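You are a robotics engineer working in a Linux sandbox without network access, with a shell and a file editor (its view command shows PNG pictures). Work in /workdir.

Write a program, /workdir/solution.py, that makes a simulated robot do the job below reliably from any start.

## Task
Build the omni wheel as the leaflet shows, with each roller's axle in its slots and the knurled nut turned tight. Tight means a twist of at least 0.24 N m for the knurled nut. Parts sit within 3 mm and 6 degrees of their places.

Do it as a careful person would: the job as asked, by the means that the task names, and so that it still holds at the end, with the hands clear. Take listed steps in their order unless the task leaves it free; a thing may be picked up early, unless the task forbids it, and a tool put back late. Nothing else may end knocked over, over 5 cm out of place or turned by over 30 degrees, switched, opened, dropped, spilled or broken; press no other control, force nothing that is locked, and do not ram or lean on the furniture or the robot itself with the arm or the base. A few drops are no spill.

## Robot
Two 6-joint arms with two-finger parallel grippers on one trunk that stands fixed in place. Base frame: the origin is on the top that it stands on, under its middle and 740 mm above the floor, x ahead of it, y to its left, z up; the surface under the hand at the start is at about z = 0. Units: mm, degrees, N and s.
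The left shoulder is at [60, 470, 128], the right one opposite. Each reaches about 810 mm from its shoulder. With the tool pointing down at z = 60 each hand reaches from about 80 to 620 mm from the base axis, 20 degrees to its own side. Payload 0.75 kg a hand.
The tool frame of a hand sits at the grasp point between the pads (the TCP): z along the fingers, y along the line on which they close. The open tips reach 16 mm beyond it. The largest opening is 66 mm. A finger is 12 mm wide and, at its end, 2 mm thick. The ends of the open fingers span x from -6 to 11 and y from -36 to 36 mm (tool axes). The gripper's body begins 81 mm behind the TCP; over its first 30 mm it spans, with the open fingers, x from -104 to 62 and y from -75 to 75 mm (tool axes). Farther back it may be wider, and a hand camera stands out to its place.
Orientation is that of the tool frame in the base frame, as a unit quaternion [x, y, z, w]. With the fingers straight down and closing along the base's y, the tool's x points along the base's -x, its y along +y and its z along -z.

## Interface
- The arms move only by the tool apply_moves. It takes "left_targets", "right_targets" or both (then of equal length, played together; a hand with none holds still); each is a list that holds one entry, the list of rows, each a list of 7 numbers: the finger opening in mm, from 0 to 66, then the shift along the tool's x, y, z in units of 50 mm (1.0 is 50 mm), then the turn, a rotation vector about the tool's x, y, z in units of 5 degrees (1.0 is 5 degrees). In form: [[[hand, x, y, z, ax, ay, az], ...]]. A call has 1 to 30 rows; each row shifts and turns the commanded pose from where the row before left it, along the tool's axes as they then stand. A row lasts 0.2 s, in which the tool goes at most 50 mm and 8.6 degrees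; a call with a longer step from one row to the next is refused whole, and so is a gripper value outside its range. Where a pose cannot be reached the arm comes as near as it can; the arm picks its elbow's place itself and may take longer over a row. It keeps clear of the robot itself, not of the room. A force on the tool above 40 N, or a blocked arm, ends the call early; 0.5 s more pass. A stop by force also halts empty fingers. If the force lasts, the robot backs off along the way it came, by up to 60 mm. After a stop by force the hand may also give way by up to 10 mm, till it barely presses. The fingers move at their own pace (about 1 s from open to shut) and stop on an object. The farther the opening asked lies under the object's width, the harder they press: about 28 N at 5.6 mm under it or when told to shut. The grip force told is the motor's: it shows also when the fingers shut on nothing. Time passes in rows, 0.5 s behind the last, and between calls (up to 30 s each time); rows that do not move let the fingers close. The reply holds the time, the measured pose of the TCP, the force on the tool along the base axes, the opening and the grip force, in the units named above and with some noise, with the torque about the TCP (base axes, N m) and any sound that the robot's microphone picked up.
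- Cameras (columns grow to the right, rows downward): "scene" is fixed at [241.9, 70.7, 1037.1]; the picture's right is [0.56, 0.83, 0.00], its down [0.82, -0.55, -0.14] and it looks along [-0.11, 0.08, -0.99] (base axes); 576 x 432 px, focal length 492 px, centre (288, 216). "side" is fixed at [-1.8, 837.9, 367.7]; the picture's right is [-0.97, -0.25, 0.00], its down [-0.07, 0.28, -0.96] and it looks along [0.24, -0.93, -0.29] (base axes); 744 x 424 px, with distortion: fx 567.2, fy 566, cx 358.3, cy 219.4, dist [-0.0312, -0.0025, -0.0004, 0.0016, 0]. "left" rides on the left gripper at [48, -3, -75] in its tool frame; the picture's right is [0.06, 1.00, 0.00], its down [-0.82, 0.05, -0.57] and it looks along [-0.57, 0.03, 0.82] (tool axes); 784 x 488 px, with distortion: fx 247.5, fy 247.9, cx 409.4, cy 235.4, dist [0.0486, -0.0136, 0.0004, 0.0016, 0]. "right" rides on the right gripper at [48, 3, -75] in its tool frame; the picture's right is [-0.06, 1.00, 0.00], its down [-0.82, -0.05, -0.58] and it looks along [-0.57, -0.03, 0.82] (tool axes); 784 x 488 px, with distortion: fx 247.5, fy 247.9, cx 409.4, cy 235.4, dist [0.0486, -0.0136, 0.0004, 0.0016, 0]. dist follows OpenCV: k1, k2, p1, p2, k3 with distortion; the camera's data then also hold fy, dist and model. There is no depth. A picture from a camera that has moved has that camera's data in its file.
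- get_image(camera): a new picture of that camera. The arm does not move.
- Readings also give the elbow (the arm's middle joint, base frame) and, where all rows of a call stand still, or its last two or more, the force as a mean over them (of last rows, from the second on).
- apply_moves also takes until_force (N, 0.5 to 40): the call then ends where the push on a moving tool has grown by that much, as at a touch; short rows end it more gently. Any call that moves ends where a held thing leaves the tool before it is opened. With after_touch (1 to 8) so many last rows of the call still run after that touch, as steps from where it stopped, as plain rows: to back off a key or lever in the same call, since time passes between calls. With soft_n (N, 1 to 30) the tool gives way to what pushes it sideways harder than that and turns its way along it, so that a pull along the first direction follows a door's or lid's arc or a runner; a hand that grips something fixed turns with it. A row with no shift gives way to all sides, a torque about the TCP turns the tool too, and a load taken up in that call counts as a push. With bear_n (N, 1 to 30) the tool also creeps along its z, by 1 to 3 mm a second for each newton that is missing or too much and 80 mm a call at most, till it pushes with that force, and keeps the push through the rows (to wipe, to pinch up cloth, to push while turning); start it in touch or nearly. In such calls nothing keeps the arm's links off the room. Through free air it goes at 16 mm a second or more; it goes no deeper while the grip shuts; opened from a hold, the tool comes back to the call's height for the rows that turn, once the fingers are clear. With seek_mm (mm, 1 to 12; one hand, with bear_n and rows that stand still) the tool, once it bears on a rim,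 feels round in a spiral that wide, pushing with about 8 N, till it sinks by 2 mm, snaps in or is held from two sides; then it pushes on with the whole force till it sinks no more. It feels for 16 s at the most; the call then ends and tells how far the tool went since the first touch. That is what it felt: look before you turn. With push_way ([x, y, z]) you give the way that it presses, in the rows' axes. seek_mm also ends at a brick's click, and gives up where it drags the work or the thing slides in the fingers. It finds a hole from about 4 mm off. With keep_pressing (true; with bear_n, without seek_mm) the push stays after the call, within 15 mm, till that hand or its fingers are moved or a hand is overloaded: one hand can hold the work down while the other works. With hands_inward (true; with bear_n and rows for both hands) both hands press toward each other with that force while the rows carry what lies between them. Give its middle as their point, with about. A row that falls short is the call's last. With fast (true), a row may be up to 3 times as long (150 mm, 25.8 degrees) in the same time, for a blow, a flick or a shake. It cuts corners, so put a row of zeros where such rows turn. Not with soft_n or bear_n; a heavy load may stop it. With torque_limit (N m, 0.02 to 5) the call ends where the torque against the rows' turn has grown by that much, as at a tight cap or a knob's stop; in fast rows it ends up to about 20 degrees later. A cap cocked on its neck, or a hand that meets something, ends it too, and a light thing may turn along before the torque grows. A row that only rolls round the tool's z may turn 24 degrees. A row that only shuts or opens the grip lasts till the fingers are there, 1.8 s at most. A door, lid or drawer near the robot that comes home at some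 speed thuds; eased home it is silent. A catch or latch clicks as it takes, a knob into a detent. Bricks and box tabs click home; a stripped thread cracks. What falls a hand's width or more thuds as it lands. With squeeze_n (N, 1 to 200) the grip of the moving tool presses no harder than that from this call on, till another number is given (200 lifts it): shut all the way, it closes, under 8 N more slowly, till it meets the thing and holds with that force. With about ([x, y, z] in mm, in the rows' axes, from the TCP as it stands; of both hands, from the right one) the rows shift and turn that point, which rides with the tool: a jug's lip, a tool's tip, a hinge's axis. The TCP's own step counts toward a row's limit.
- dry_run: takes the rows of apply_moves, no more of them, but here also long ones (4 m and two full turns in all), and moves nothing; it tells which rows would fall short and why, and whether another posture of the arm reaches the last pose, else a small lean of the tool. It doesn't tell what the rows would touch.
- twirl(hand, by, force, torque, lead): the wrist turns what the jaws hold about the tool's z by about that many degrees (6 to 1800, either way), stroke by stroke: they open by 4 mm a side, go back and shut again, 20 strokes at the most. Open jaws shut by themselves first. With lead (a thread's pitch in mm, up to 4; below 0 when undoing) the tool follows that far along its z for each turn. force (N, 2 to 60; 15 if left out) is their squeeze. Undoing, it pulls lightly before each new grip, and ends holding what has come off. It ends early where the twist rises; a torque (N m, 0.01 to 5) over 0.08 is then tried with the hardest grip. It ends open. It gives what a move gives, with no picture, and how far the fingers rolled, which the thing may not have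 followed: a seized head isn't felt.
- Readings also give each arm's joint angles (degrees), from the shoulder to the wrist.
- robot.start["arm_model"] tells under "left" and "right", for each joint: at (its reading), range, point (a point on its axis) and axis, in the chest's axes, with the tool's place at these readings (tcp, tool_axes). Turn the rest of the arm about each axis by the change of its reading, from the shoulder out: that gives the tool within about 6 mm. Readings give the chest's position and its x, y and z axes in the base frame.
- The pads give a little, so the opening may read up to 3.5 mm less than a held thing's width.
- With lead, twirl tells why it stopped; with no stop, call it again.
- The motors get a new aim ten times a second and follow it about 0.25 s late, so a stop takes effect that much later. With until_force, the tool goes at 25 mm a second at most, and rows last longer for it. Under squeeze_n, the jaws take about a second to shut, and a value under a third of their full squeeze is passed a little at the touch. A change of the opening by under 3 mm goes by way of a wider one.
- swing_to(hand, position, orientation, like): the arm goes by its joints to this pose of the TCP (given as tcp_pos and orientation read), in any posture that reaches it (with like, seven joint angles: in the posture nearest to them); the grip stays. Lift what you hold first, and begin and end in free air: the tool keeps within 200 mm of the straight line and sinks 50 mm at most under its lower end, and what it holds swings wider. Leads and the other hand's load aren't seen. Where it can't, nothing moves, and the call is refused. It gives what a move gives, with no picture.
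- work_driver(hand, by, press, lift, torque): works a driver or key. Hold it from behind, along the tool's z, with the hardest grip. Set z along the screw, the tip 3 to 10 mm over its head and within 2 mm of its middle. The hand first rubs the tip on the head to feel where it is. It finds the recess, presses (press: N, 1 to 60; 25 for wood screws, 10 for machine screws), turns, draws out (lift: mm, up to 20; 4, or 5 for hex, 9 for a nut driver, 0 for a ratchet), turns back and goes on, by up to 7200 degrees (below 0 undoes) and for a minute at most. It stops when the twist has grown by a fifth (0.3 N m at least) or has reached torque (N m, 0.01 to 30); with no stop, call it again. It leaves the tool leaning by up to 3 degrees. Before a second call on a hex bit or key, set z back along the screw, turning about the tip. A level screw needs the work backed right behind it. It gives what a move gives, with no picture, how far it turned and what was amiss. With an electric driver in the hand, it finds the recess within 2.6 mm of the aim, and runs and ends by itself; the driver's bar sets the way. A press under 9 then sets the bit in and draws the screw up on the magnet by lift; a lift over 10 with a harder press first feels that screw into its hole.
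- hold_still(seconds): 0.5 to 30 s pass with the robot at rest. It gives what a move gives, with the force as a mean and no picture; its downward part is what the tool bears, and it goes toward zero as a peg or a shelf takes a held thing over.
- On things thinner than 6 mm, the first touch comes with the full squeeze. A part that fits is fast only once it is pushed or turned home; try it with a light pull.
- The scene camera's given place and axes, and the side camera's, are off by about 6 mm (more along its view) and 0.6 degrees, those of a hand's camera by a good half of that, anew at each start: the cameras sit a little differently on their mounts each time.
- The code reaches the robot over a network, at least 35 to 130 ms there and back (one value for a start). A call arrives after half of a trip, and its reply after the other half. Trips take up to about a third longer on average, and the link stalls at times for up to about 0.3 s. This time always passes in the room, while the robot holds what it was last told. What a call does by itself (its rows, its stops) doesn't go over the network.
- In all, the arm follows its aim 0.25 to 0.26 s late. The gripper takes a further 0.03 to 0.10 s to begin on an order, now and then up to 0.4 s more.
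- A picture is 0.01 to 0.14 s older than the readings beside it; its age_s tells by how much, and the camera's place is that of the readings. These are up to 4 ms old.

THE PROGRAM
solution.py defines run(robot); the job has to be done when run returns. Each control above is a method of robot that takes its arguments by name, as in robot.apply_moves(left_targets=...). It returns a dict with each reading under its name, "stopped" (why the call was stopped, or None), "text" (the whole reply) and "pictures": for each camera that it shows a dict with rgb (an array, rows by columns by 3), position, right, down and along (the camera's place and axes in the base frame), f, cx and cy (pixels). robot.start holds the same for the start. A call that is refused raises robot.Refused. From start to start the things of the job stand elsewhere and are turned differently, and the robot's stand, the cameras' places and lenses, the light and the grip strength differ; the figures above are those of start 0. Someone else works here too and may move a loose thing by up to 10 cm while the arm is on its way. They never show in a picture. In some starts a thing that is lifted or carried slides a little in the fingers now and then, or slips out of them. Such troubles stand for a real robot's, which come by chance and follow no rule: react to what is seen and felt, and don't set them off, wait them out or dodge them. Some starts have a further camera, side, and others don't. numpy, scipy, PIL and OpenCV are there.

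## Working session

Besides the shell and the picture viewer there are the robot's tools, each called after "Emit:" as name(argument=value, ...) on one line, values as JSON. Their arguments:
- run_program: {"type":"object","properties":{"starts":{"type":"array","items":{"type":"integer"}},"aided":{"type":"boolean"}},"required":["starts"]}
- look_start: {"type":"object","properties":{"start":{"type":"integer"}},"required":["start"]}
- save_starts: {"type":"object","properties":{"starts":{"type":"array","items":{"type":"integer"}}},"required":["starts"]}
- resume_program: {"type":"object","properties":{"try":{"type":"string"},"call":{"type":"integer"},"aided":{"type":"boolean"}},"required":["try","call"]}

Start 0 reads:
t: 0.0
left_tcp_pos: [301.0, 291.3, 321.8]
left_orientation: [0.0, 1.0, 0.003, -0.003]
left_ft_force: [0.5, -0.4, -0.7]
left_ft_torque: [-0.02, 0.0, -0.02]
left_opening: 66.0
left_grasp_force: 0.1
left_joint angles: [36.6, -8.4, 0.0, 81.3, 0.0, 107.6, 36.5]
left_elbow: [72.1, 461.0, 434.0]
right_tcp_pos: [349.5, -55.0, 214.0]
right_orientation: [-0.001, 1.0, -0.006, -0.004]
right_ft_force: [-0.1, 0.9, -1.0]
right_ft_torque: [0.01, 0.01, 0.02]
right_opening: 66.0
right_grasp_force: 0.1
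right_joint angles: [55.1, 34.0, 0.0, 42.5, 0.1, 104.4, 54.9]
right_elbow: [183.9, -292.0, 342.9]
chest position: [0.1, -0.1, 128.0]
chest axes: [[1.0, 0.0, 0.0], [0.0, 1.0, 0.0], [0.0, 0.0, 1.0]]
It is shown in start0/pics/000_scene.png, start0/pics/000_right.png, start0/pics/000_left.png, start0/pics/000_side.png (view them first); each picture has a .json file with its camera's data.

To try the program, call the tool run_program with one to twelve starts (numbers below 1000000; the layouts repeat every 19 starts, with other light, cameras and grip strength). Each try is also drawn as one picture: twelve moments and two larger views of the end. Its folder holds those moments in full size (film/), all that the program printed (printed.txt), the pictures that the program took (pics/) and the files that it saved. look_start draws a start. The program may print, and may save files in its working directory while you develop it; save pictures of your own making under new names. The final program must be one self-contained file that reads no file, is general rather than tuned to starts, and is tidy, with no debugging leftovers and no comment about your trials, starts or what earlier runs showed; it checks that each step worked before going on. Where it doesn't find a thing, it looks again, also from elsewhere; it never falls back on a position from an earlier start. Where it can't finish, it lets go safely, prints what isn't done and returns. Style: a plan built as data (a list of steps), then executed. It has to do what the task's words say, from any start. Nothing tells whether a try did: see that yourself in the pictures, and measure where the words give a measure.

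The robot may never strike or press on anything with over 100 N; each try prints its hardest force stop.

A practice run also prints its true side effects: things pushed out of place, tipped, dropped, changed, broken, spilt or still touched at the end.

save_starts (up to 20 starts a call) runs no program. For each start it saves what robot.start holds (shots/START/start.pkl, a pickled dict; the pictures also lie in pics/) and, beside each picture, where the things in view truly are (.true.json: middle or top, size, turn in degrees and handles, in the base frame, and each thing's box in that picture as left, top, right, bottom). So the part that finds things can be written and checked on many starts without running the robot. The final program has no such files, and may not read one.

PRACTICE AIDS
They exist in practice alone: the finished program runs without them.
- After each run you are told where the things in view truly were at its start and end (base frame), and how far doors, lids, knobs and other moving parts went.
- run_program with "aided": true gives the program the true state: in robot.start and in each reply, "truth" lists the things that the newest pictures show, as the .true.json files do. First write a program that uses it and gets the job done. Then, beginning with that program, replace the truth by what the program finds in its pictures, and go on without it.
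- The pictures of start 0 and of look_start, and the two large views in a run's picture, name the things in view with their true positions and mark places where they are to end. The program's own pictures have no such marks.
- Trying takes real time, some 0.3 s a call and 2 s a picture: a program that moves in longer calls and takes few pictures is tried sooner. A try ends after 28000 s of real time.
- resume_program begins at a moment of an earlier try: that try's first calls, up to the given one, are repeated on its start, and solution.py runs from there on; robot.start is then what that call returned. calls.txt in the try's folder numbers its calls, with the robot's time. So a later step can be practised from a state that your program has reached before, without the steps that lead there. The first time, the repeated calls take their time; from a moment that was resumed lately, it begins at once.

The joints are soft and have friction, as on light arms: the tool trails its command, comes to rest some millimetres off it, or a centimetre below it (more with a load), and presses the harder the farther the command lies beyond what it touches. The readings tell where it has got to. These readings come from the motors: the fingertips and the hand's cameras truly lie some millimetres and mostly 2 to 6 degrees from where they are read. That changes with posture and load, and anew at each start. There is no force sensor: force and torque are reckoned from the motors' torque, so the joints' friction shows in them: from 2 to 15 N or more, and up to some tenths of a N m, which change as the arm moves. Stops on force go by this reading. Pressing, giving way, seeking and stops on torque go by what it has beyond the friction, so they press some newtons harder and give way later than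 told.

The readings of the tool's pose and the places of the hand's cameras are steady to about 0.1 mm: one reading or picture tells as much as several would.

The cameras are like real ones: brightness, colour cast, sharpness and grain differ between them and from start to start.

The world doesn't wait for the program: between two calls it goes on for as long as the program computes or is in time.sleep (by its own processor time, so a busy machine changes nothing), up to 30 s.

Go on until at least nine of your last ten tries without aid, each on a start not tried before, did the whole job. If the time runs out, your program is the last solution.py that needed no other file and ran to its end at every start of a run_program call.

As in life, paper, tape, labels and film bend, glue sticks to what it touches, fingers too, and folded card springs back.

```bash
cd /workdir; ls -laR . | head -60; nproc; free -g; python3 -c "import cv2, scipy, numpy; print(cv2.__version__, scipy.__version__, numpy.__version__)"; pip list 2>/dev/null
```

```text
.:
total 16
drwxr-xr-x  4 agent agent 4096 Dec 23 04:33 .
drwxr-xr-x 22 root  root  4096 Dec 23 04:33 ..
drwxr-xr-x  2 agent agent 4096 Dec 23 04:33 pics
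drwxr-xr-x  3 agent agent 4096 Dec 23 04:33 start0

./pics:
total 8
drwxr-xr-x 2 agent agent 4096 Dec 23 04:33 .
drwxr-xr-x 4 agent agent 4096 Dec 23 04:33 ..

./start0:
total 12
drwxr-xr-x 3 agent agent 4096 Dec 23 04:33 .
drwxr-xr-x 4 agent agent 4096 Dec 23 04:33 ..
drwxr-xr-x 2 agent agent 4096 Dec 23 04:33 pics

./start0/pics:
total 1724
drwxr-xr-x 2 agent agent   4096 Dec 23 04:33 .
drwxr-xr-x 3 agent agent   4096 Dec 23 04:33 ..
-rw-r--r-- 1 agent agent    272 Jan  1  1970 000_left.json
-rw-r--r-- 1 agent agent 443115 Jan  1  1970 000_left.png
-rw-r--r-- 1 agent agent    274 Jan  1  1970 000_right.json
-rw-r--r-- 1 agent agent 531682 Jan  1  1970 000_right.png
-rw-r--r-- 1 agent agent    194 Jan  1  1970 000_scene.json
-rw-r--r-- 1 agent agent 381850 Jan  1  1970 000_scene.png
-rw-r--r-- 1 agent agent    275 Jan  1  1970 000_side.json
-rw-r--r-- 1 agent agent 372957 Jan  1  1970 000_side.png
2
               total        used        free      shared  buff/cache   available
Mem:               3           0           3           0           0           3
Swap:              0           0           0
4.12.0 1.16.1 2.3.5
```

View /workdir/start0/pics/000_scene.png

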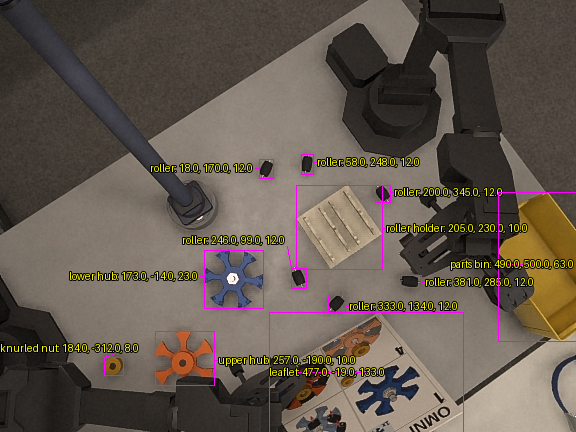

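View /workdir/start0/pics/000_right.png

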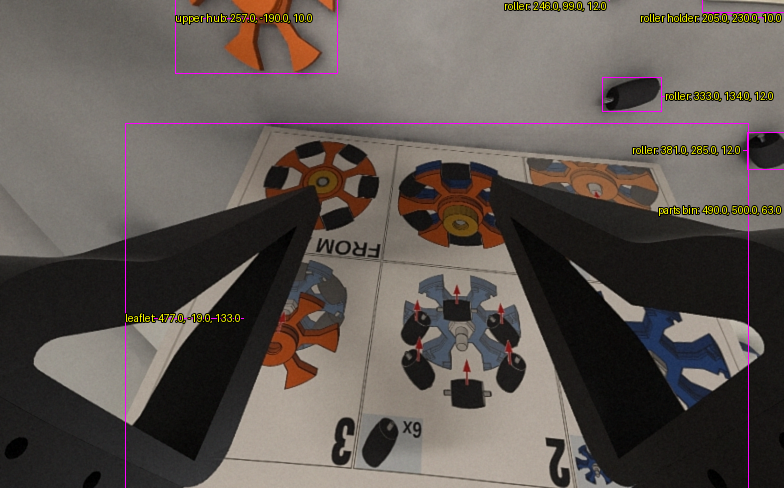

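View /workdir/start0/pics/000_left.png

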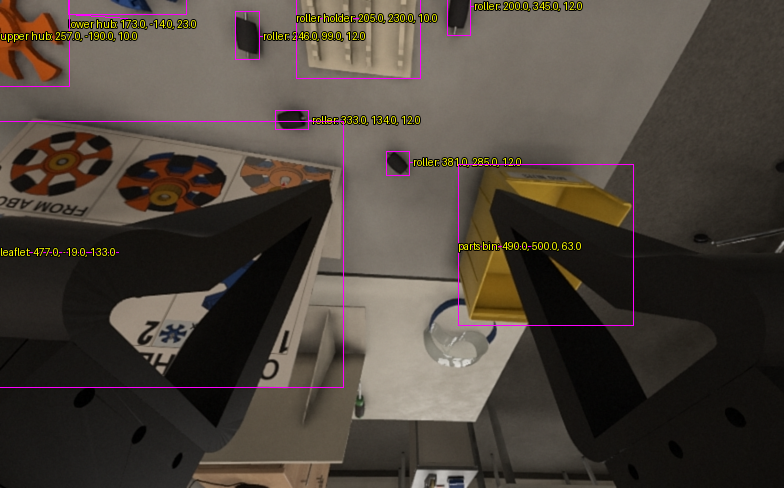

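View /workdir/start0/pics/000_side.png

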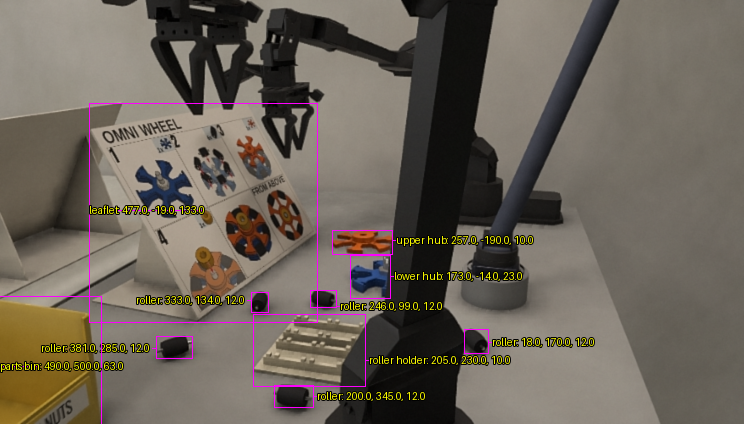

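Emit:
save_starts(starts=[0,1,2,3,4,5,6,7,8,9,10,11,12,13,14,15,16,17,18])

```text
shots/0: start.pkl, pics/000_scene.true.json, pics/000_right.true.json, pics/000_left.true.json, pics/000_side.true.json
shots/1: start.pkl, pics/000_scene.true.json, pics/000_right.true.json, pics/000_left.true.json, pics/000_side.true.json
shots/2: start.pkl, pics/000_scene.true.json, pics/000_right.true.json, pics/000_left.true.json, pics/000_side.true.json
shots/3: start.pkl, pics/000_scene.true.json, pics/000_right.true.json, pics/000_left.true.json, pics/000_side.true.json
shots/4: start.pkl, pics/000_scene.true.json, pics/000_right.true.json, pics/000_left.true.json, pics/000_side.true.json
shots/5: start.pkl, pics/000_scene.true.json, pics/000_right.true.json, pics/000_left.true.json, pics/000_side.true.json
shots/6: start.pkl, pics/000_scene.true.json, pics/000_right.true.json, pics/000_left.true.json, pics/000_side.true.json
shots/7: start.pkl, pics/000_scene.true.json, pics/000_right.true.json, pics/000_left.true.json, pics/000_side.true.json
shots/8: start.pkl, pics/000_scene.true.json, pics/000_right.true.json, pics/000_left.true.json, pics/000_side.true.json
shots/9: start.pkl, pics/000_scene.true.json, pics/000_right.true.json, pics/000_left.true.json, pics/000_side.true.json
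shots/10: start.pkl, pics/000_scene.true.json, pics/000_right.true.json, pics/000_left.true.json, pics/000_side.true.json
shots/11: start.pkl, pics/000_scene.true.json, pics/000_right.true.json, pics/000_left.true.json, pics/000_side.true.json
shots/12: start.pkl, pics/000_scene.true.json, pics/000_right.true.json, pics/000_left.true.json, pics/000_side.true.json
shots/13: start.pkl, pics/000_scene.true.json, pics/000_right.true.json, pics/000_left.true.json, pics/000_side.true.json
shots/14: start.pkl, pics/000_scene.true.json, pics/000_right.true.json, pics/000_left.true.json, pics/000_side.true.json
shots/15: start.pkl, pics/000_scene.true.json, pics/000_right.true.json, pics/000_left.true.json, pics/000_side.true.json
shots/16: start.pkl, pics/000_scene.true.json, pics/000_right.true.json, pics/000_left.true.json, pics/000_side.true.json
shots/17: start.pkl, pics/000_scene.true.json, pics/000_right.true.json, pics/000_left.true.json, pics/000_side.true.json
shots/18: start.pkl, pics/000_scene.true.json, pics/000_right.true.json, pics/000_left.true.json, pics/000_side.true.json
```

```bash
cd /workdir; python3 -c "
import json,pickle
print(json.dumps(json.load(open('shots/0/pics/000_scene.true.json')),indent=None))
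s=pickle.load(open('shots/0/start.pkl','rb'))
for k,v in s.items():
    if k=='pictures':
        for c,p in v.items(): print(c,{a:(b.shape if hasattr(b,'shape') and a=='rgb' else b) for a,b in p.items()})
    else: print(k,repr(v))
"
```

```text
{"time_s": 0.0, "things": [{"name": "lower hub", "centre": [173.0, -14.0, 23.0], "size": [118.0, 122.0, 46.0], "yaw": 20.0, "tilt": 0, "foot_top_z": [0.0, 46.0], "box": [204, 250, 263, 308]}, {"name": "roller", "centre": [246.0, 99.0, 12.0], "size": [44.0, 23.0, 23.0], "yaw": 168.0, "tilt": 0, "foot_top_z": [0.0, 23.0], "box": [291, 268, 306, 288]}, {"name": "roller", "centre": [333.0, 134.0, 12.0], "size": [44.0, 23.0, 23.0], "yaw": -76.0, "tilt": 0, "foot_top_z": [0.0, 23.0], "box": [328, 295, 345, 312]}, {"name": "roller", "centre": [58.0, 248.0, 12.0], "size": [44.0, 23.0, 23.0], "yaw": -45.0, "tilt": 0, "foot_top_z": [0.0, 23.0], "box": [301, 154, 313, 174]}, {"name": "roller", "centre": [200.0, 345.0, 12.0], "size": [44.0, 23.0, 23.0], "yaw": 179.0, "tilt": 0, "foot_top_z": [0.0, 23.0], "box": [375, 185, 390, 202]}, {"name": "roller", "centre": [18.0, 170.0, 12.0], "size": [44.0, 23.0, 23.0], "yaw": 122.0, "tilt": 0, "foot_top_z": [0.0, 23.0], "box": [259, 159, 273, 178]}, {"name": "roller", "centre": [381.0, 285.0, 12.0], "size": [44.0, 23.0, 23.0], "yaw": -131.0, "tilt": 0, "foot_top_z": [0.0, 23.0], "box": [399, 275, 421, 287]}, {"name": "upper hub", "centre": [257.0, -190.0, 10.0], "size": [118.0, 122.0, 20.0], "yaw": -1.0, "tilt": 0, "foot_top_z": [0.0, 20.0], "box": [155, 331, 214, 385]}, {"name": "knurled nut", "centre": [184.0, -312.0, 8.0], "size": [34.0, 34.0, 15.0], "yaw": 109.0, "tilt": 0, "foot_top_z": [0.0, 15.0], "box": [104, 357, 123, 375]}, {"name": "leaflet", "centre": [477.0, -19.0, 133.0], "size": [420.0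, 193.0, 265.0], "yaw": -95.0, "tilt": 0, "foot_top_z": [0.0, 265.0], "box": [269, 312, 463, 432]}, {"name": "roller holder", "centre": [205.0, 230.0, 10.0], "size": [132.0, 128.0, 21.0], "yaw": -90.0, "tilt": 0, "foot_top_z": [0.0, 21.0], "box": [296, 185, 382, 269]}, {"name": "parts bin", "centre": [490.0, 500.0, 63.0], "size": [150.0, 235.0, 125.0], "yaw": -90.0, "tilt": 0, "foot_top_z": [0.0, 125.0], "handles": [[376.0, 500.0, 65.0]], "box": [498, 192, 576, 341]}]}
stopped None
text 't: 0.0\nleft_tcp_pos: [301.0, 291.3, 321.8]\nleft_orientation: [0.0, 1.0, 0.003, -0.003]\nleft_ft_force: [0.5, -0.4, -0.7]\nleft_ft_torque: [-0.02, 0.0, -0.02]\nleft_opening: 66.0\nleft_grasp_force: 0.1\nleft_joint angles: [36.6, -8.4, 0.0, 81.3, 0.0, 107.6, 36.5]\nleft_elbow: [72.1, 461.0, 434.0]\nright_tcp_pos: [349.5, -55.0, 214.0]\nright_orientation: [-0.001, 1.0, -0.006, -0.004]\nright_ft_force: [-0.1, 0.9, -1.0]\nright_ft_torque: [0.01, 0.01, 0.02]\nright_opening: 66.0\nright_grasp_force: 0.1\nright_joint angles: [55.1, 34.0, 0.0, 42.5, 0.1, 104.4, 54.9]\nright_elbow: [183.9, -292.0, 342.9]\nchest position: [0.1, -0.1, 128.0]\nchest axes: [[1.0, 0.0, 0.0], [0.0, 1.0, 0.0], [0.0, 0.0, 1.0]]'
t 0.0
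left_tcp_pos [301.0, 291.3, 321.8]
left_orientation [0.0, 1.0, 0.003, -0.003]
left_ft_force [0.5, -0.4, -0.7]
left_ft_torque [-0.02, 0.0, -0.02]
left_opening 66.0
left_grasp_force 0.1
left_joint angles [36.6, -8.4, 0.0, 81.3, 0.0, 107.6, 36.5]
left_elbow [72.1, 461.0, 434.0]
right_tcp_pos [349.5, -55.0, 214.0]
right_orientation [-0.001, 1.0, -0.006, -0.004]
right_ft_force [-0.1, 0.9, -1.0]
right_ft_torque [0.01, 0.01, 0.02]
right_opening 66.0
right_grasp_force 0.1
right_joint angles [55.1, 34.0, 0.0, 42.5, 0.1, 104.4, 54.9]
right_elbow [183.9, -292.0, 342.9]
chest position [0.1, -0.1, 128.0]
chest axes [[1.0, 0.0, 0.0], [0.0, 1.0, 0.0], [0.0, 0.0, 1.0]]
scene {'position': array([ 241.9,   70.7, 1037.1]), 'right': array([0.5574, 0.8303, 0.    ]), 'down': array([ 0.8226, -0.5522, -0.1359]), 'along': array([-0.1128,  0.0757, -0.9907]), 'f': 492.1, 'cx': 288.0, 'cy': 216.0, 'age_s': 0.048, 'rgb': (432, 576, 3)}
right {'position': array([302.1, -52.4, 288.2]), 'right': array([ 0.0567,  0.9983, -0.0137]), 'down': array([ 0.8225, -0.0389,  0.5675]), 'along': array([ 0.566 , -0.0434, -0.8233]), 'f': 247.5, 'cx': 409.4, 'cy': 235.4, 'fy': 247.9, 'dist': array([ 0.0486, -0.0136,  0.0004,  0.0016,  0.    ]), 'model': 'radial', 'age_s': 0.036, 'rgb': (488, 784, 3)}
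left {'position': array([252.8, 287.2, 396.7]), 'right': array([-0.0595,  0.9982,  0.0047]), 'down': array([0.8208, 0.0462, 0.5693]), 'along': array([ 0.5681,  0.0377, -0.8222]), 'f': 247.5, 'cx': 409.4, 'cy': 235.4, 'fy': 247.9, 'dist': array([ 0.0486, -0.0136,  0.0004,  0.0016,  0.    ]), 'model': 'radial', 'age_s': 0.04, 'rgb': (488, 784, 3)}
side {'position': array([ -1.8, 837.9, 367.7]), 'right': array([-0.9672, -0.2539,  0.    ]), 'down': array([-0.0726,  0.2765, -0.9583]), 'along': array([ 0.2433, -0.9268, -0.2859]), 'f': 567.2, 'cx': 358.3, 'cy': 219.4, 'fy': 566.0, 'dist': array([-0.0312, -0.0025, -0.0004,  0.0016,  0.    ]), 'model': 'radial', 'age_s': 0.038, 'rgb': (424, 744, 3)}
arm_model {'left': {'at': [36.59, -8.39, 0.0, 81.3, -0.03, 107.59, 36.5], 'range': [[-175.0, 175.0], [-104.0, 70.0], [0.0, 0.0], [2.0, 178.0], [-175.0, 175.0], [-105.0, 126.0], [-175.0, 175.0]], 'point': [[60.0, 470.0, -48.0], [60.0, 470.0, 0.0], [60.0, 470.0, 0.0], [72.2, 461.0, 305.5], [225.7, 347.0, 364.3], [302.4, 290.0, 393.7], [301.7, 290.6, 288.9]], 'axis': [[0.0, 0.0, -1.0], [0.5961, 0.8029, 0.0], [0.0, 0.0, 0.0], [0.5961, 0.8029, 0.0], [-0.7675, 0.5698, -0.2938], [0.5959, 0.803, 0.0005], [0.0068, -0.0057, 1.0]], 'slides': [False, False, False, False, False, False, False], 'tcp': [301.1, 291.2, 193.9], 'tool_axes': [[-1.0, 0.0006, 0.006], [0.0006, 1.0, 0.0057], [-0.006, 0.0057, -1.0]]}, 'right': {'at': [55.07, 34.0, 0.0, 42.47, 0.05, 104.39, 54.89], 'range': [[-175.0, 175.0], [-104.0, 70.0], [0.0, 0.0], [2.0, 178.0], [-175.0, 175.0], [-105.0, 126.0], [-175.0, 175.0]], 'point': [[60.0, -470.0, -48.0], [60.0, -470.0, 0.0], [60.0, -470.0, 0.0], [184.3, -292.0, 215.5], [295.6, -132.6, 262.2], [351.3, -52.8, 285.6], [350.3, -54.1, 180.9]], 'axis': [[0.0, 0.0, 1.0], [-0.8199, 0.5725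, 0.0], [0.0, 0.0, 0.0], [-0.8199, 0.5725, 0.0], [0.5566, 0.7971, 0.2339], [-0.82, 0.5723, 0.0009], [-0.0093, -0.0118, -0.9999]], 'slides': [False, False, False, False, False, False, False], 'tcp': [349.5, -55.2, 85.9], 'tool_axes': [[-1.0, -0.0026, 0.0085], [-0.0027, 0.9999, -0.0118], [-0.0085, -0.0118, -0.9999]]}}
```

```bash
cd /workdir; mkdir -p v; python3 -c "
import cv2,numpy as np
for g in range(0,19,6):
    ims=[]
    for s in range(g,g+6):
        im=cv2.imread(f'shots/{s%19}/pics/000_scene.png'); print(s,im.shape)
        im=cv2.resize(im,(576,432))
        cv2.putText(im,str(s%19),(5,25),0,1,(0,255,0),2); ims.append(im)
    cv2.imwrite(f'v/scenes{g}.png',np.vstack([np.hstack(ims[:3]),np.hstack(ims[3:])]))
"
```

```text
0 (432, 576, 3)
1 (432, 576, 3)
2 (432, 576, 3)
3 (432, 576, 3)
4 (432, 576, 3)
5 (432, 576, 3)
6 (432, 576, 3)
7 (432, 576, 3)
8 (432, 576, 3)
9 (432, 576, 3)
10 (432, 576, 3)
11 (432, 576, 3)
12 (432, 576, 3)
13 (432, 576, 3)
14 (432, 576, 3)
15 (432, 576, 3)
16 (432, 576, 3)
17 (432, 576, 3)
18 (432, 576, 3)
19 (432, 576, 3)
20 (432, 576, 3)
21 (432, 576, 3)
22 (432, 576, 3)
23 (432, 576, 3)
```

View /workdir/v/scenes0.png

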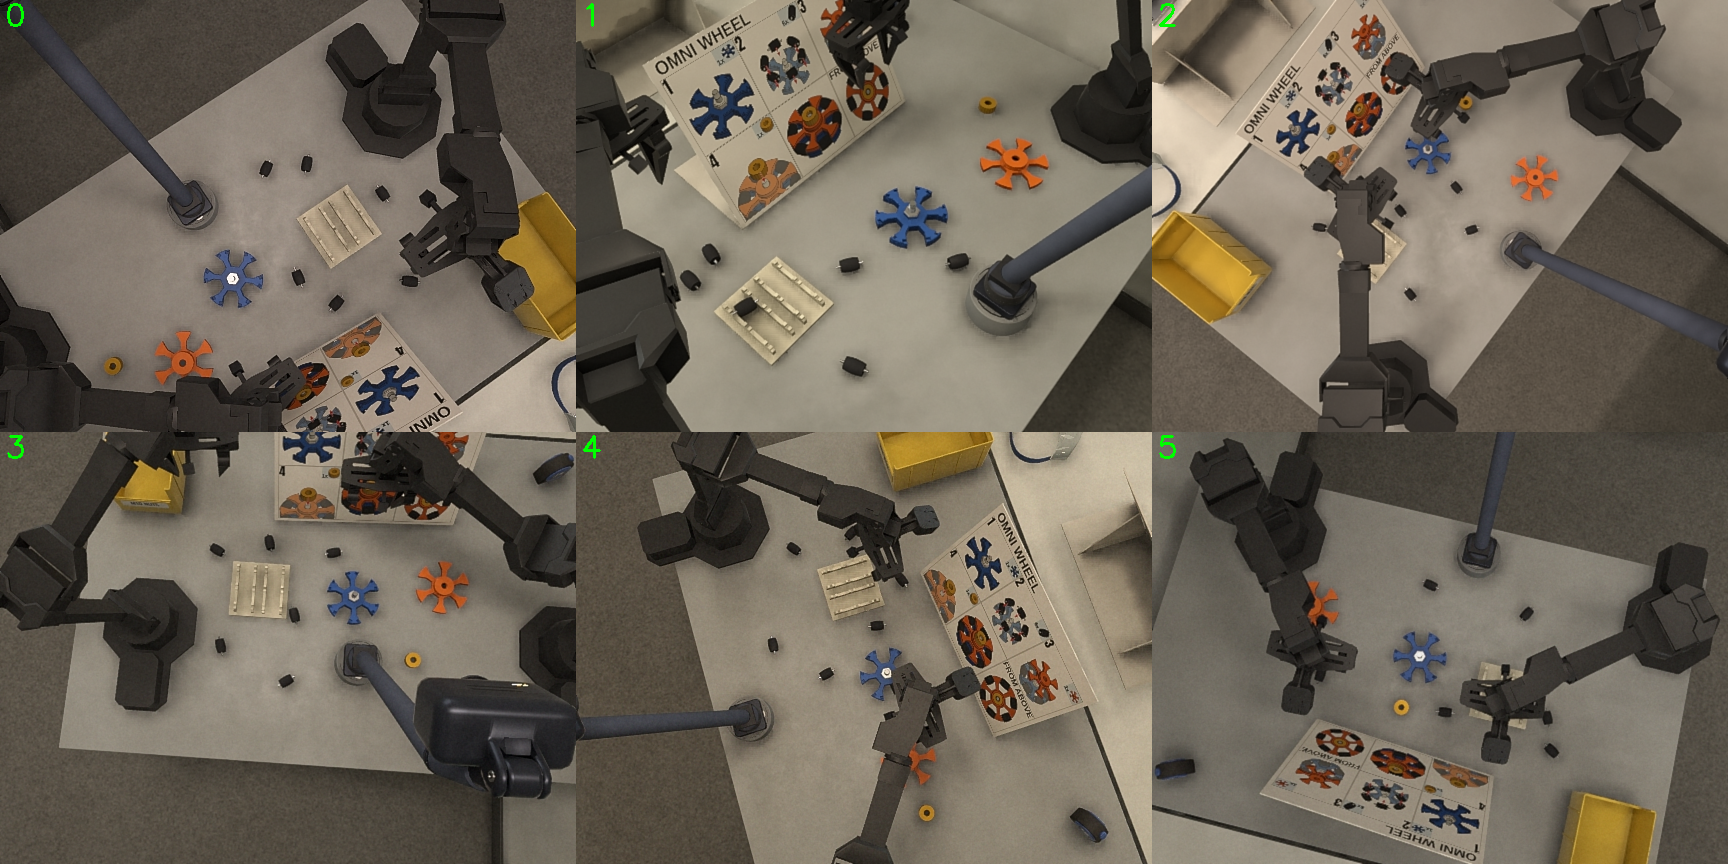

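View /workdir/v/scenes6.png

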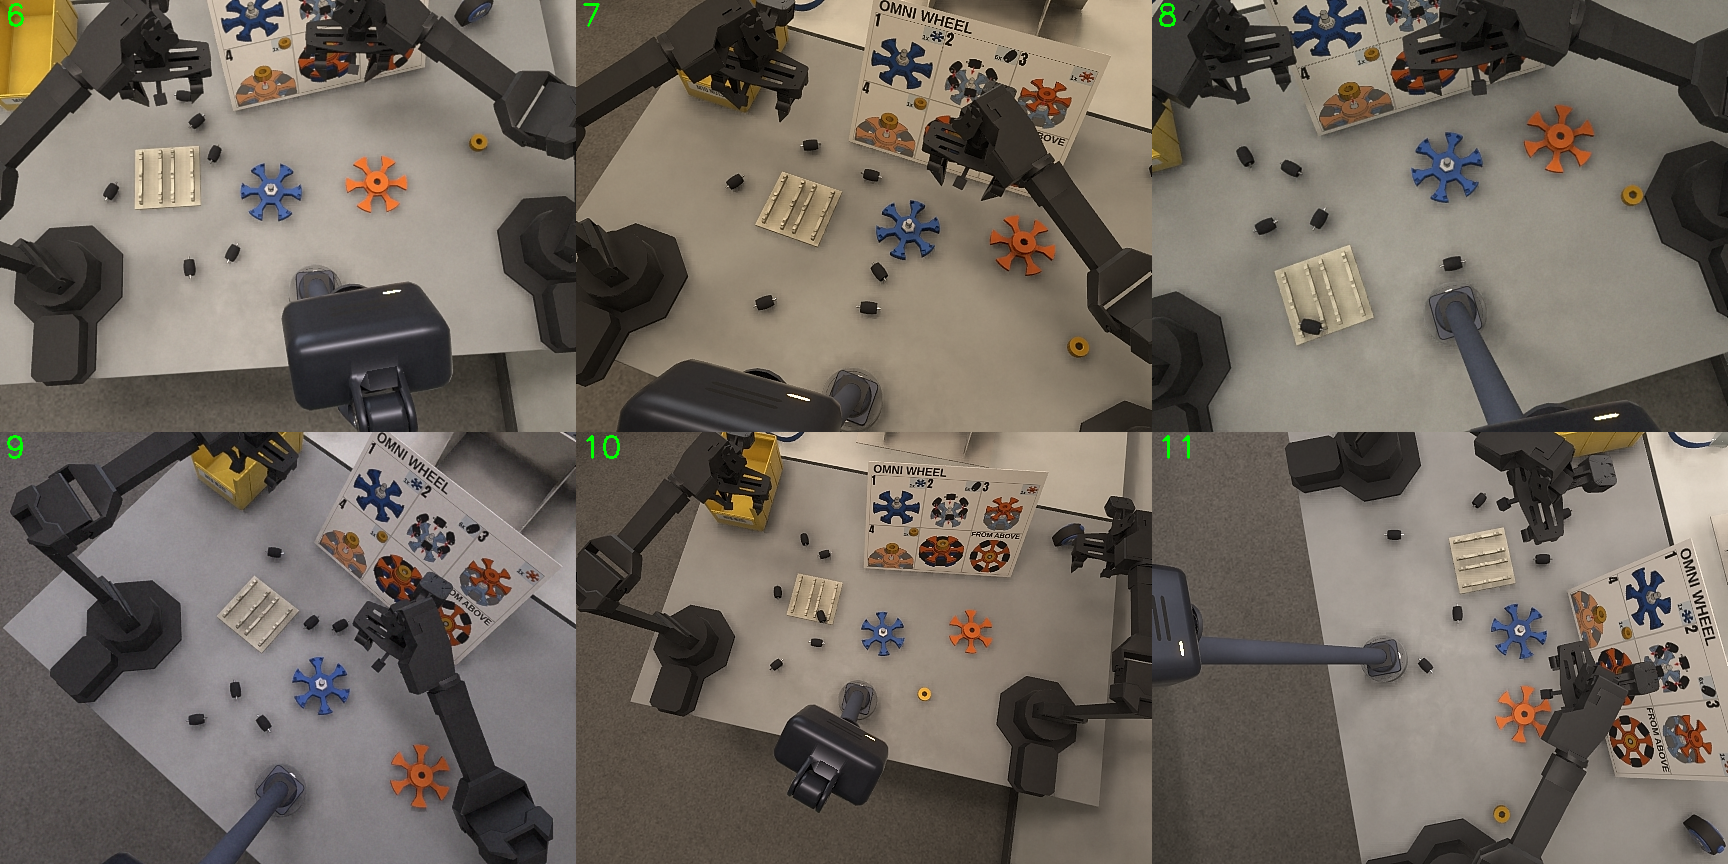

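View /workdir/v/scenes12.png

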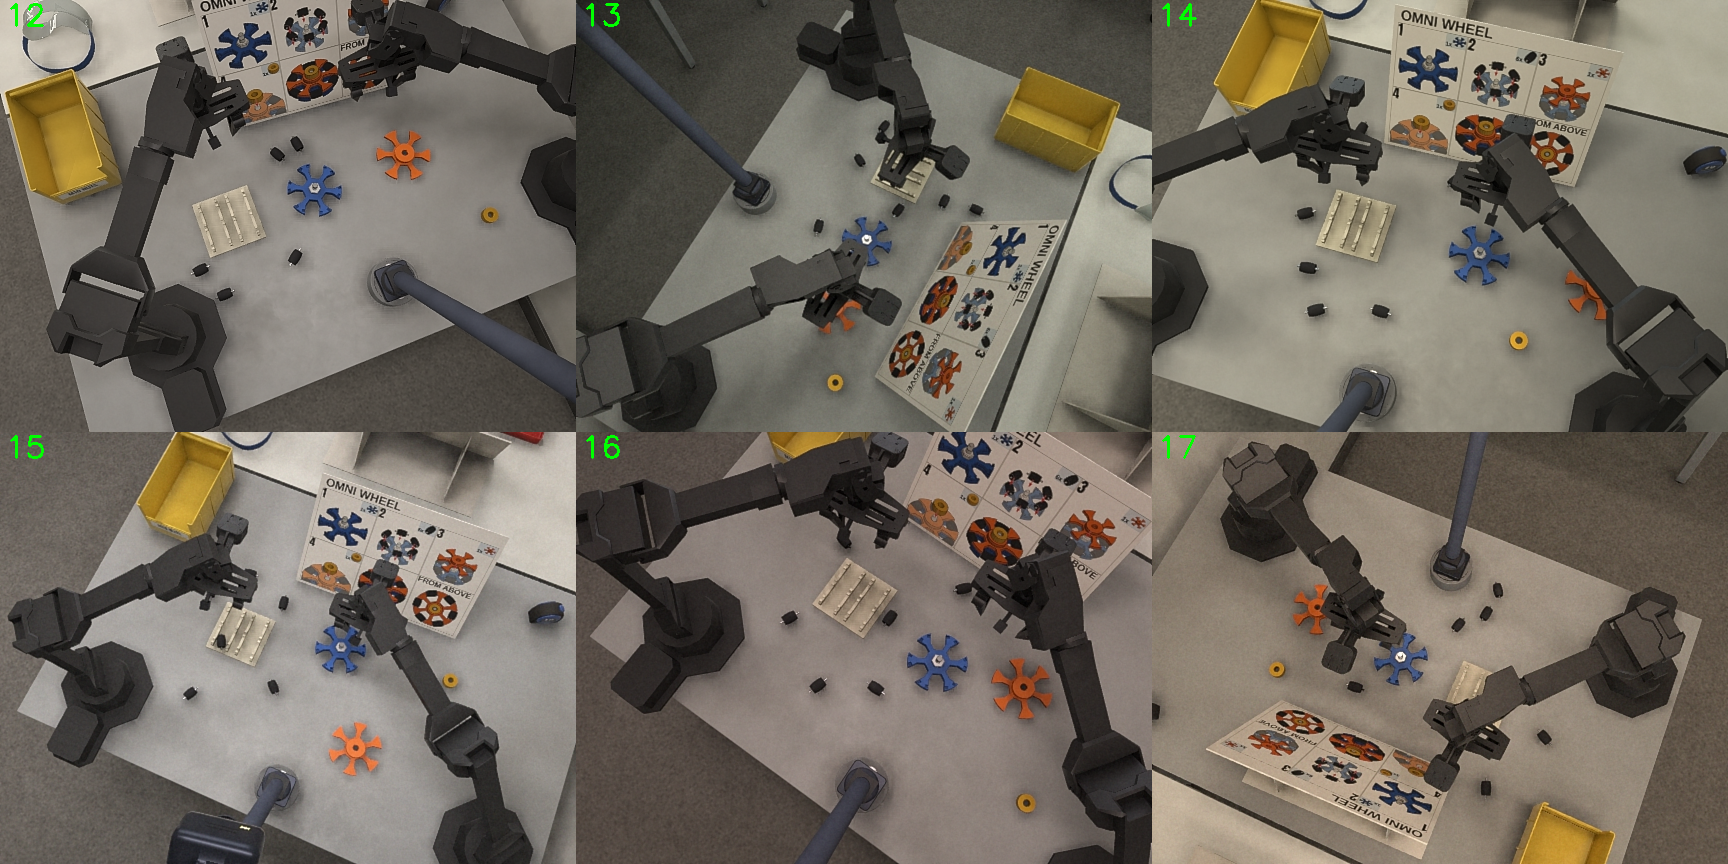

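```bash
cd /workdir; python3 -c "
import json,pickle,glob
for s in range(19):
    th={}
    for f in glob.glob(f'shots/{s}/pics/*.true.json'):
        for t in json.load(open(f))['things']:
            th[(t['name'],tuple(t['centre']))]=t
    st=pickle.load(open(f'shots/{s}/start.pkl','rb'))
    print('==',s,list(st['pictures']),'L',st['left_tcp_pos'],'R',st['right_tcp_pos'], 'f',st['pictures']['left']['f'],st['pictures']['left']['rgb'].shape, 'sh',st['arm_model']['left']['point'][0],st['arm_model']['right']['point'][0], st['chest position'])
    out={}
    for (n,c),t in sorted(th.items()):
        out.setdefault(n,[]).append('%d,%d,%d/%d'%(*c,t['yaw'])+('T%d'%t['tilt'] if t['tilt'] else ''))
    print('   '+' | '.join(n+' '+' '.join(v) for n,v in out.items()))
"
```

```text
== 0 ['scene', 'right', 'left', 'side'] L [301.0, 291.3, 321.8] R [349.5, -55.0, 214.0] f 247.5 (488, 784, 3) sh [60.0, 470.0, -48.0] [60.0, -470.0, -48.0] [0.1, -0.1, 128.0]
   knurled nut 184,-312,8/109 | leaflet 477,-19,133/-95 | lower hub 173,-14,23/20 | parts bin 490,500,63/-90 | roller 18,170,12/122 58,248,12/-45 200,345,12/179 246,99,12/168 333,134,12/-76 381,285,12/-131 | roller holder 205,230,10/-90 | upper hub 257,-190,10/-1
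== 1 ['scene', 'right', 'left', 'side'] L [417.8, 290.0, 215.0] R [341.6, -93.9, 214.5] f 247.5 (488, 784, 3) sh [60.0, 470.0, -48.0] [60.0, -470.0, -48.0] [0.0, 0.1, 128.1]
   knurled nut 259,-351,8/108 | leaflet 491,-48,133/-91 | lower hub 203,-40,23/-103 | parts bin 540,500,63/-90 | roller 91,-19,12/-121 98,221,12/19 216,101,12/55 281,262,19/75 384,286,12/176 397,234,12/166 | roller holder 255,230,10/-90 | upper hub 138,-259,10/74
== 2 ['scene', 'right', 'left', 'side'] L [320.9, 149.6, 236.1] R [336.9, -108.1, 214.5] f 247.5 (488, 784, 3) sh [60.0, 470.0, -48.0] [60.0, -470.0, -48.0] [0.0, -0.0, 128.0]
   knurled nut 347,-226,8/-155 | leaflet 580,-25,133/-87 | lower hub 347,-62,23/108 | roller 130,34,12/57 154,261,12/-12 228,-30,12/167 306,107,12/-14 433,109,12/-15 446,269,12/28 | roller holder 305,230,10/-90 | upper hub 82,-176,10/75
== 3 ['scene', 'right', 'left', 'side'] L [264.3, 325.0, 324.7] R [289.4, 2.6, 212.3] f 247.5 (488, 784, 3) sh [60.0, 470.0, -48.0] [60.0, -470.0, -48.0] [0.1, 0.1, 128.0]
   knurled nut 16,-125,8/-103 | leaflet 430,2,133/-88 | lower hub 150,16,23/-85 | parts bin 440,500,63/-90 | roller -51,155,12/124 18,307,12/-164 99,146,12/-163 240,334,12/-118 253,66,12/-75 266,215,12/15 | roller holder 155,230,10/-90 | upper hub 190,-189,10/-36
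== 4 ['scene', 'right', 'left', 'side'] L [361.1, 212.1, 215.1] R [337.9, -104.9, 214.2] f 247.5 (488, 784, 3) sh [60.0, 470.0, -48.0] [60.0, -470.0, -48.0] [-0.1, -0.0, 127.9]
   knurled nut 313,-312,8/82 | leaflet 587,16,133/-85 | lower hub 323,7,23/22 | parts bin 590,500,63/-90 | roller 93,149,12/86 191,48,12/12 203,359,12/-53 336,121,12/-11 345,355,12/32 424,209,12/-71 | roller holder 305,230,10/-90 | upper hub 310,-191,10/-37
== 5 ['scene', 'right', 'left', 'side'] L [339.5, 102.8, 213.1] R [342.6, -240.0, 267.2] f 247.5 (488, 784, 3) sh [60.0, 470.0, -48.0] [60.0, -470.0, -48.0] [0.0, 0.1, 128.0]
   knurled nut 388,-88,8/-138 | leaflet 569,-66,133/-94 | lower hub 266,-76,23/-110 | parts bin 590,400,63/-90 | roller 95,-93,12/-102 108,141,12/-29 332,238,12/-156 360,-287,12/176 375,11,12/-82 401,263,12/57 | roller holder 305,130,10/-90 | upper hub 210,-348,10/-13
== 6 ['scene', 'right', 'left', 'side'] L [283.0, 213.5, 286.8] R [347.8, -68.8, 213.7] f 247.5 (488, 784, 3) sh [60.0, 470.0, -48.0] [60.0, -470.0, -48.0] [-0.1, -0.1, 127.9]
   knurled nut 287,-357,8/1 | leaflet 525,-48,133/-80 | lower hub 209,72,23/-5 | roller 65,237,12/-176 88,153,12/-30 229,392,11/151T135 296,183,12/156 371,217,12/130 431,243,12/-101 | roller holder 255,280,10/-90 | tape measure 590,-390,33/-65T1 | upper hub 213,-140,10/-61
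== 7 ['scene', 'right', 'left', 'side'] L [321.5, 268.7, 290.6] R [348.6, -62.5, 212.0] f 247.5 (488, 784, 3) sh [60.0, 470.0, -48.0] [60.0, -470.0, -48.0] [-0.1, 0.0, 128.0]
   knurled nut 224,-337,8/-48 | leaflet 582,-14,133/-90 | lower hub 334,14,23/-90 | parts bin 590,500,63/-90 | roller 104,210,12/-49 161,31,12/-75 232,36,12/55 311,372,12/151 421,121,12/95 444,264,12/-62 | roller holder 305,230,10/-90 | upper hub 381,-200,10/-175
== 8 ['scene', 'right', 'left', 'side'] L [372.3, 191.1, 214.6] R [275.7, -90.6, 270.0] f 247.5 (488, 784, 3) sh [60.0, 470.0, -48.0] [60.0, -470.0, -48.0] [-0.1, 0.1, 128.2]
   knurled nut 108,-346,8/128 | leaflet 463,-65,133/-88 | lower hub 243,-57,23/2 | parts bin 490,450,63/-90 | roller 44,226,19/-121T3 80,-20,12/-94 214,174,12/-43 227,263,12/-81 313,199,12/46 356,270,12/-165 | roller holder 91,197,10/-86 | upper hub 240,-260,10/63
== 9 ['scene', 'right', 'left', 'side'] L [394.9, 385.4, 257.6] R [290.2, -0.6, 211.9] f 247.5 (488, 784, 3) sh [60.0, 470.0, -48.0] [60.0, -470.0, -48.0] [0.1, -0.1, 127.7]
   knurled nut 390,-135,8/-124 | leaflet 550,78,133/-94 | lower hub 217,71,23/-102 | parts bin 540,550,63/-90 | roller -4,223,12/138 79,112,12/-103 94,203,12/49 313,175,12/171 348,122,12/160 390,346,12/121 | roller holder 255,280,10/-90 | upper hub 201,-198,10/3
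== 10 ['scene', 'right', 'left', 'side'] L [343.5, 338.9, 269.1] R [396.0, -469.7, 204.3] f 247.5 (488, 784, 3) sh [60.0, 470.0, -48.0] [60.0, -470.0, -48.0] [-0.0, -0.1, 128.1]
   knurled nut 55,-168,8/67 | leaflet 501,-128,133/-81 | lower hub 194,-27,23/-135 | parts bin 540,450,63/-90 | roller 48,234,12/-38 130,143,12/96 204,148,17/32 248,285,12/-162 389,184,12/121 422,251,12/26 | roller holder 255,180,10/-90 | tape measure 590,-490,33/-65T1 | upper hub 253,-263,10/-141
== 11 ['scene', 'right', 'left', 'side'] L [309.4, 173.8, 267.6] R [327.3, -134.8, 215.3] f 247.5 (488, 784, 3) sh [60.0, 470.0, -48.0] [60.0, -470.0, -48.0] [-0.1, -0.0, 127.9]
   knurled nut 185,-373,8/-140 | leaflet 531,-131,133/-88 | lower hub 303,5,23/-115 | parts bin 540,450,63/-90 | roller 72,274,12/168 85,-30,12/122 177,70,12/-98 276,316,12/-142 388,155,12/-9 456,246,12/14 | roller holder 255,180,10/-90 | upper hub 275,-174,10/98
== 12 ['scene', 'right', 'left', 'side'] L [336.3, 248.9, 275.6] R [346.2, -73.5, 212.8] f 247.5 (488, 784, 3) sh [60.0, 470.0, -48.0] [60.0, -470.0, -48.0] [-0.1, -0.1, 128.1]
   knurled nut 58,-265,8/-12 | leaflet 537,-10,133/-95 | lower hub 252,77,23/-87 | parts bin 540,550,63/-90 | roller 104,341,12/91 125,172,12/-53 172,373,12/-85 360,124,12/-153 368,73,12/-172 494,308,12/95 | roller holder 255,280,10/-90 | tape measure 590,-390,33/-65T1 | upper hub 257,-146,10/158
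== 13 ['scene', 'right', 'left', 'side'] L [324.5, 141.7, 214.3] R [326.5, -136.9, 214.4] f 247.5 (488, 784, 3) sh [60.0, 470.0, -48.0] [60.0, -470.0, -48.0] [0.1, -0.1, 127.9]
   knurled nut 389,-297,8/173 | leaflet 572,-45,133/-94 | lower hub 305,20,23/-78 | roller 182,-1,12/-75 190,205,12/-32 202,324,12/80 339,126,12/-99 432,200,12/90 512,216,12/179 | roller holder 305,230,10/-90 | upper hub 309,-155,10/-174
== 14 ['scene', 'right', 'left', 'side'] L [327.4, 135.2, 214.6] R [327.1, -135.5, 214.7] f 247.5 (488, 784, 3) sh [60.0, 470.0, -48.0] [60.0, -470.0, -48.0] [-0.0, -0.0, 128.0]
   knurled nut 168,-243,8/170 | leaflet 604,-73,133/-88 | lower hub 312,-129,23/5 | parts bin 590,400,63/-90 | roller 116,146,12/119 148,26,12/89 191,191,12/96 298,237,12/-59 455,-40,12/147 515,190,12/169 | roller holder 305,130,10/-90 | upper hub 310,-369,10/112
== 15 ['scene', 'right', 'left', 'side'] L [268.5, 231.9, 334.3] R [350.7, -47.5, 212.9] f 247.5 (488, 784, 3) sh [60.0, 470.0, -48.0] [60.0, -470.0, -48.0] [0.0, 0.1, 128.2]
   knurled nut 393,-280,8/-116 | leaflet 591,-46,133/-89 | lower hub 364,-10,23/20 | roller 120,277,12/153 212,102,12/-135 265,263,17/26 376,344,12/-156 418,164,12/9 458,273,12/98 | roller holder 305,230,10/-90 | upper hub 154,-130,10/-141
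== 16 ['scene', 'right', 'left', 'side'] L [342.6, 240.5, 243.8] R [352.9, -33.0, 213.3] f 247.5 (488, 784, 3) sh [60.0, 470.0, -48.0] [60.0, -470.0, -48.0] [0.0, 0.1, 127.9]
   knurled nut 150,-277,8/-153 | leaflet 606,47,133/-92 | lower hub 285,11,23/-90 | parts bin 590,500,63/-90 | roller 107,183,12/-17 169,84,12/-90 189,315,12/155 307,143,12/-1 396,322,12/74 449,51,12/138 | roller holder 305,230,10/-90 | upper hub 337,-158,10/-170
== 17 ['scene', 'right', 'left', 'side'] L [376.0, 183.7, 214.1] R [283.9, -59.4, 243.1] f 247.5 (488, 784, 3) sh [60.0, 470.0, -48.0] [60.0, -470.0, -48.0] [-0.0, -0.0, 128.0]
   knurled nut 384,-263,8/35 | leaflet 532,-10,133/-89 | lower hub 247,-18,23/-84 | parts bin 540,450,63/-90 | roller 2,122,12/-146 68,119,12/-7 120,70,12/164 283,346,12/61 349,-84,12/-84 435,270,12/-158 | roller holder 255,180,10/-90 | upper hub 214,-245,10/-8
== 18 ['scene', 'right', 'left', 'side'] L [310.4, 281.2, 305.5] R [289.3, -18.4, 213.0] f 247.5 (488, 784, 3) sh [60.0, 470.0, -48.0] [60.0, -470.0, -48.0] [0.3, 0.1, 127.9]
   knurled nut 165,-254,8/0 | leaflet 574,5,133/-97 | lower hub 260,36,23/-21 | roller 95,43,12/105 103,198,12/-25 269,363,12/158 338,360,12/119 389,90,12/82 402,202,12/-97 | roller holder 305,230,10/-90 | upper hub 316,-171,10/42
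```

```bash
cd /workdir; python3 -c "
import cv2,numpy as np
ims=[]
for s in range(19):
    im=cv2.imread(f'shots/{s}/pics/000_side.png')
    im=cv2.resize(im,(496,283)); cv2.putText(im,str(s),(5,25),0,1,(0,255,0),2); ims.append(im)
cv2.imwrite('v/sides.png',np.vstack([np.hstack(ims[i:i+3]) for i in (0,3,6)]))
im=cv2.imread('shots/1/pics/000_scene.png')[0:240,60:360]
cv2.imwrite('v/leaf.png',cv2.resize(im,None,fx=4,fy=4,interpolation=cv2.INTER_CUBIC))
"
```

```text
(no output)
```

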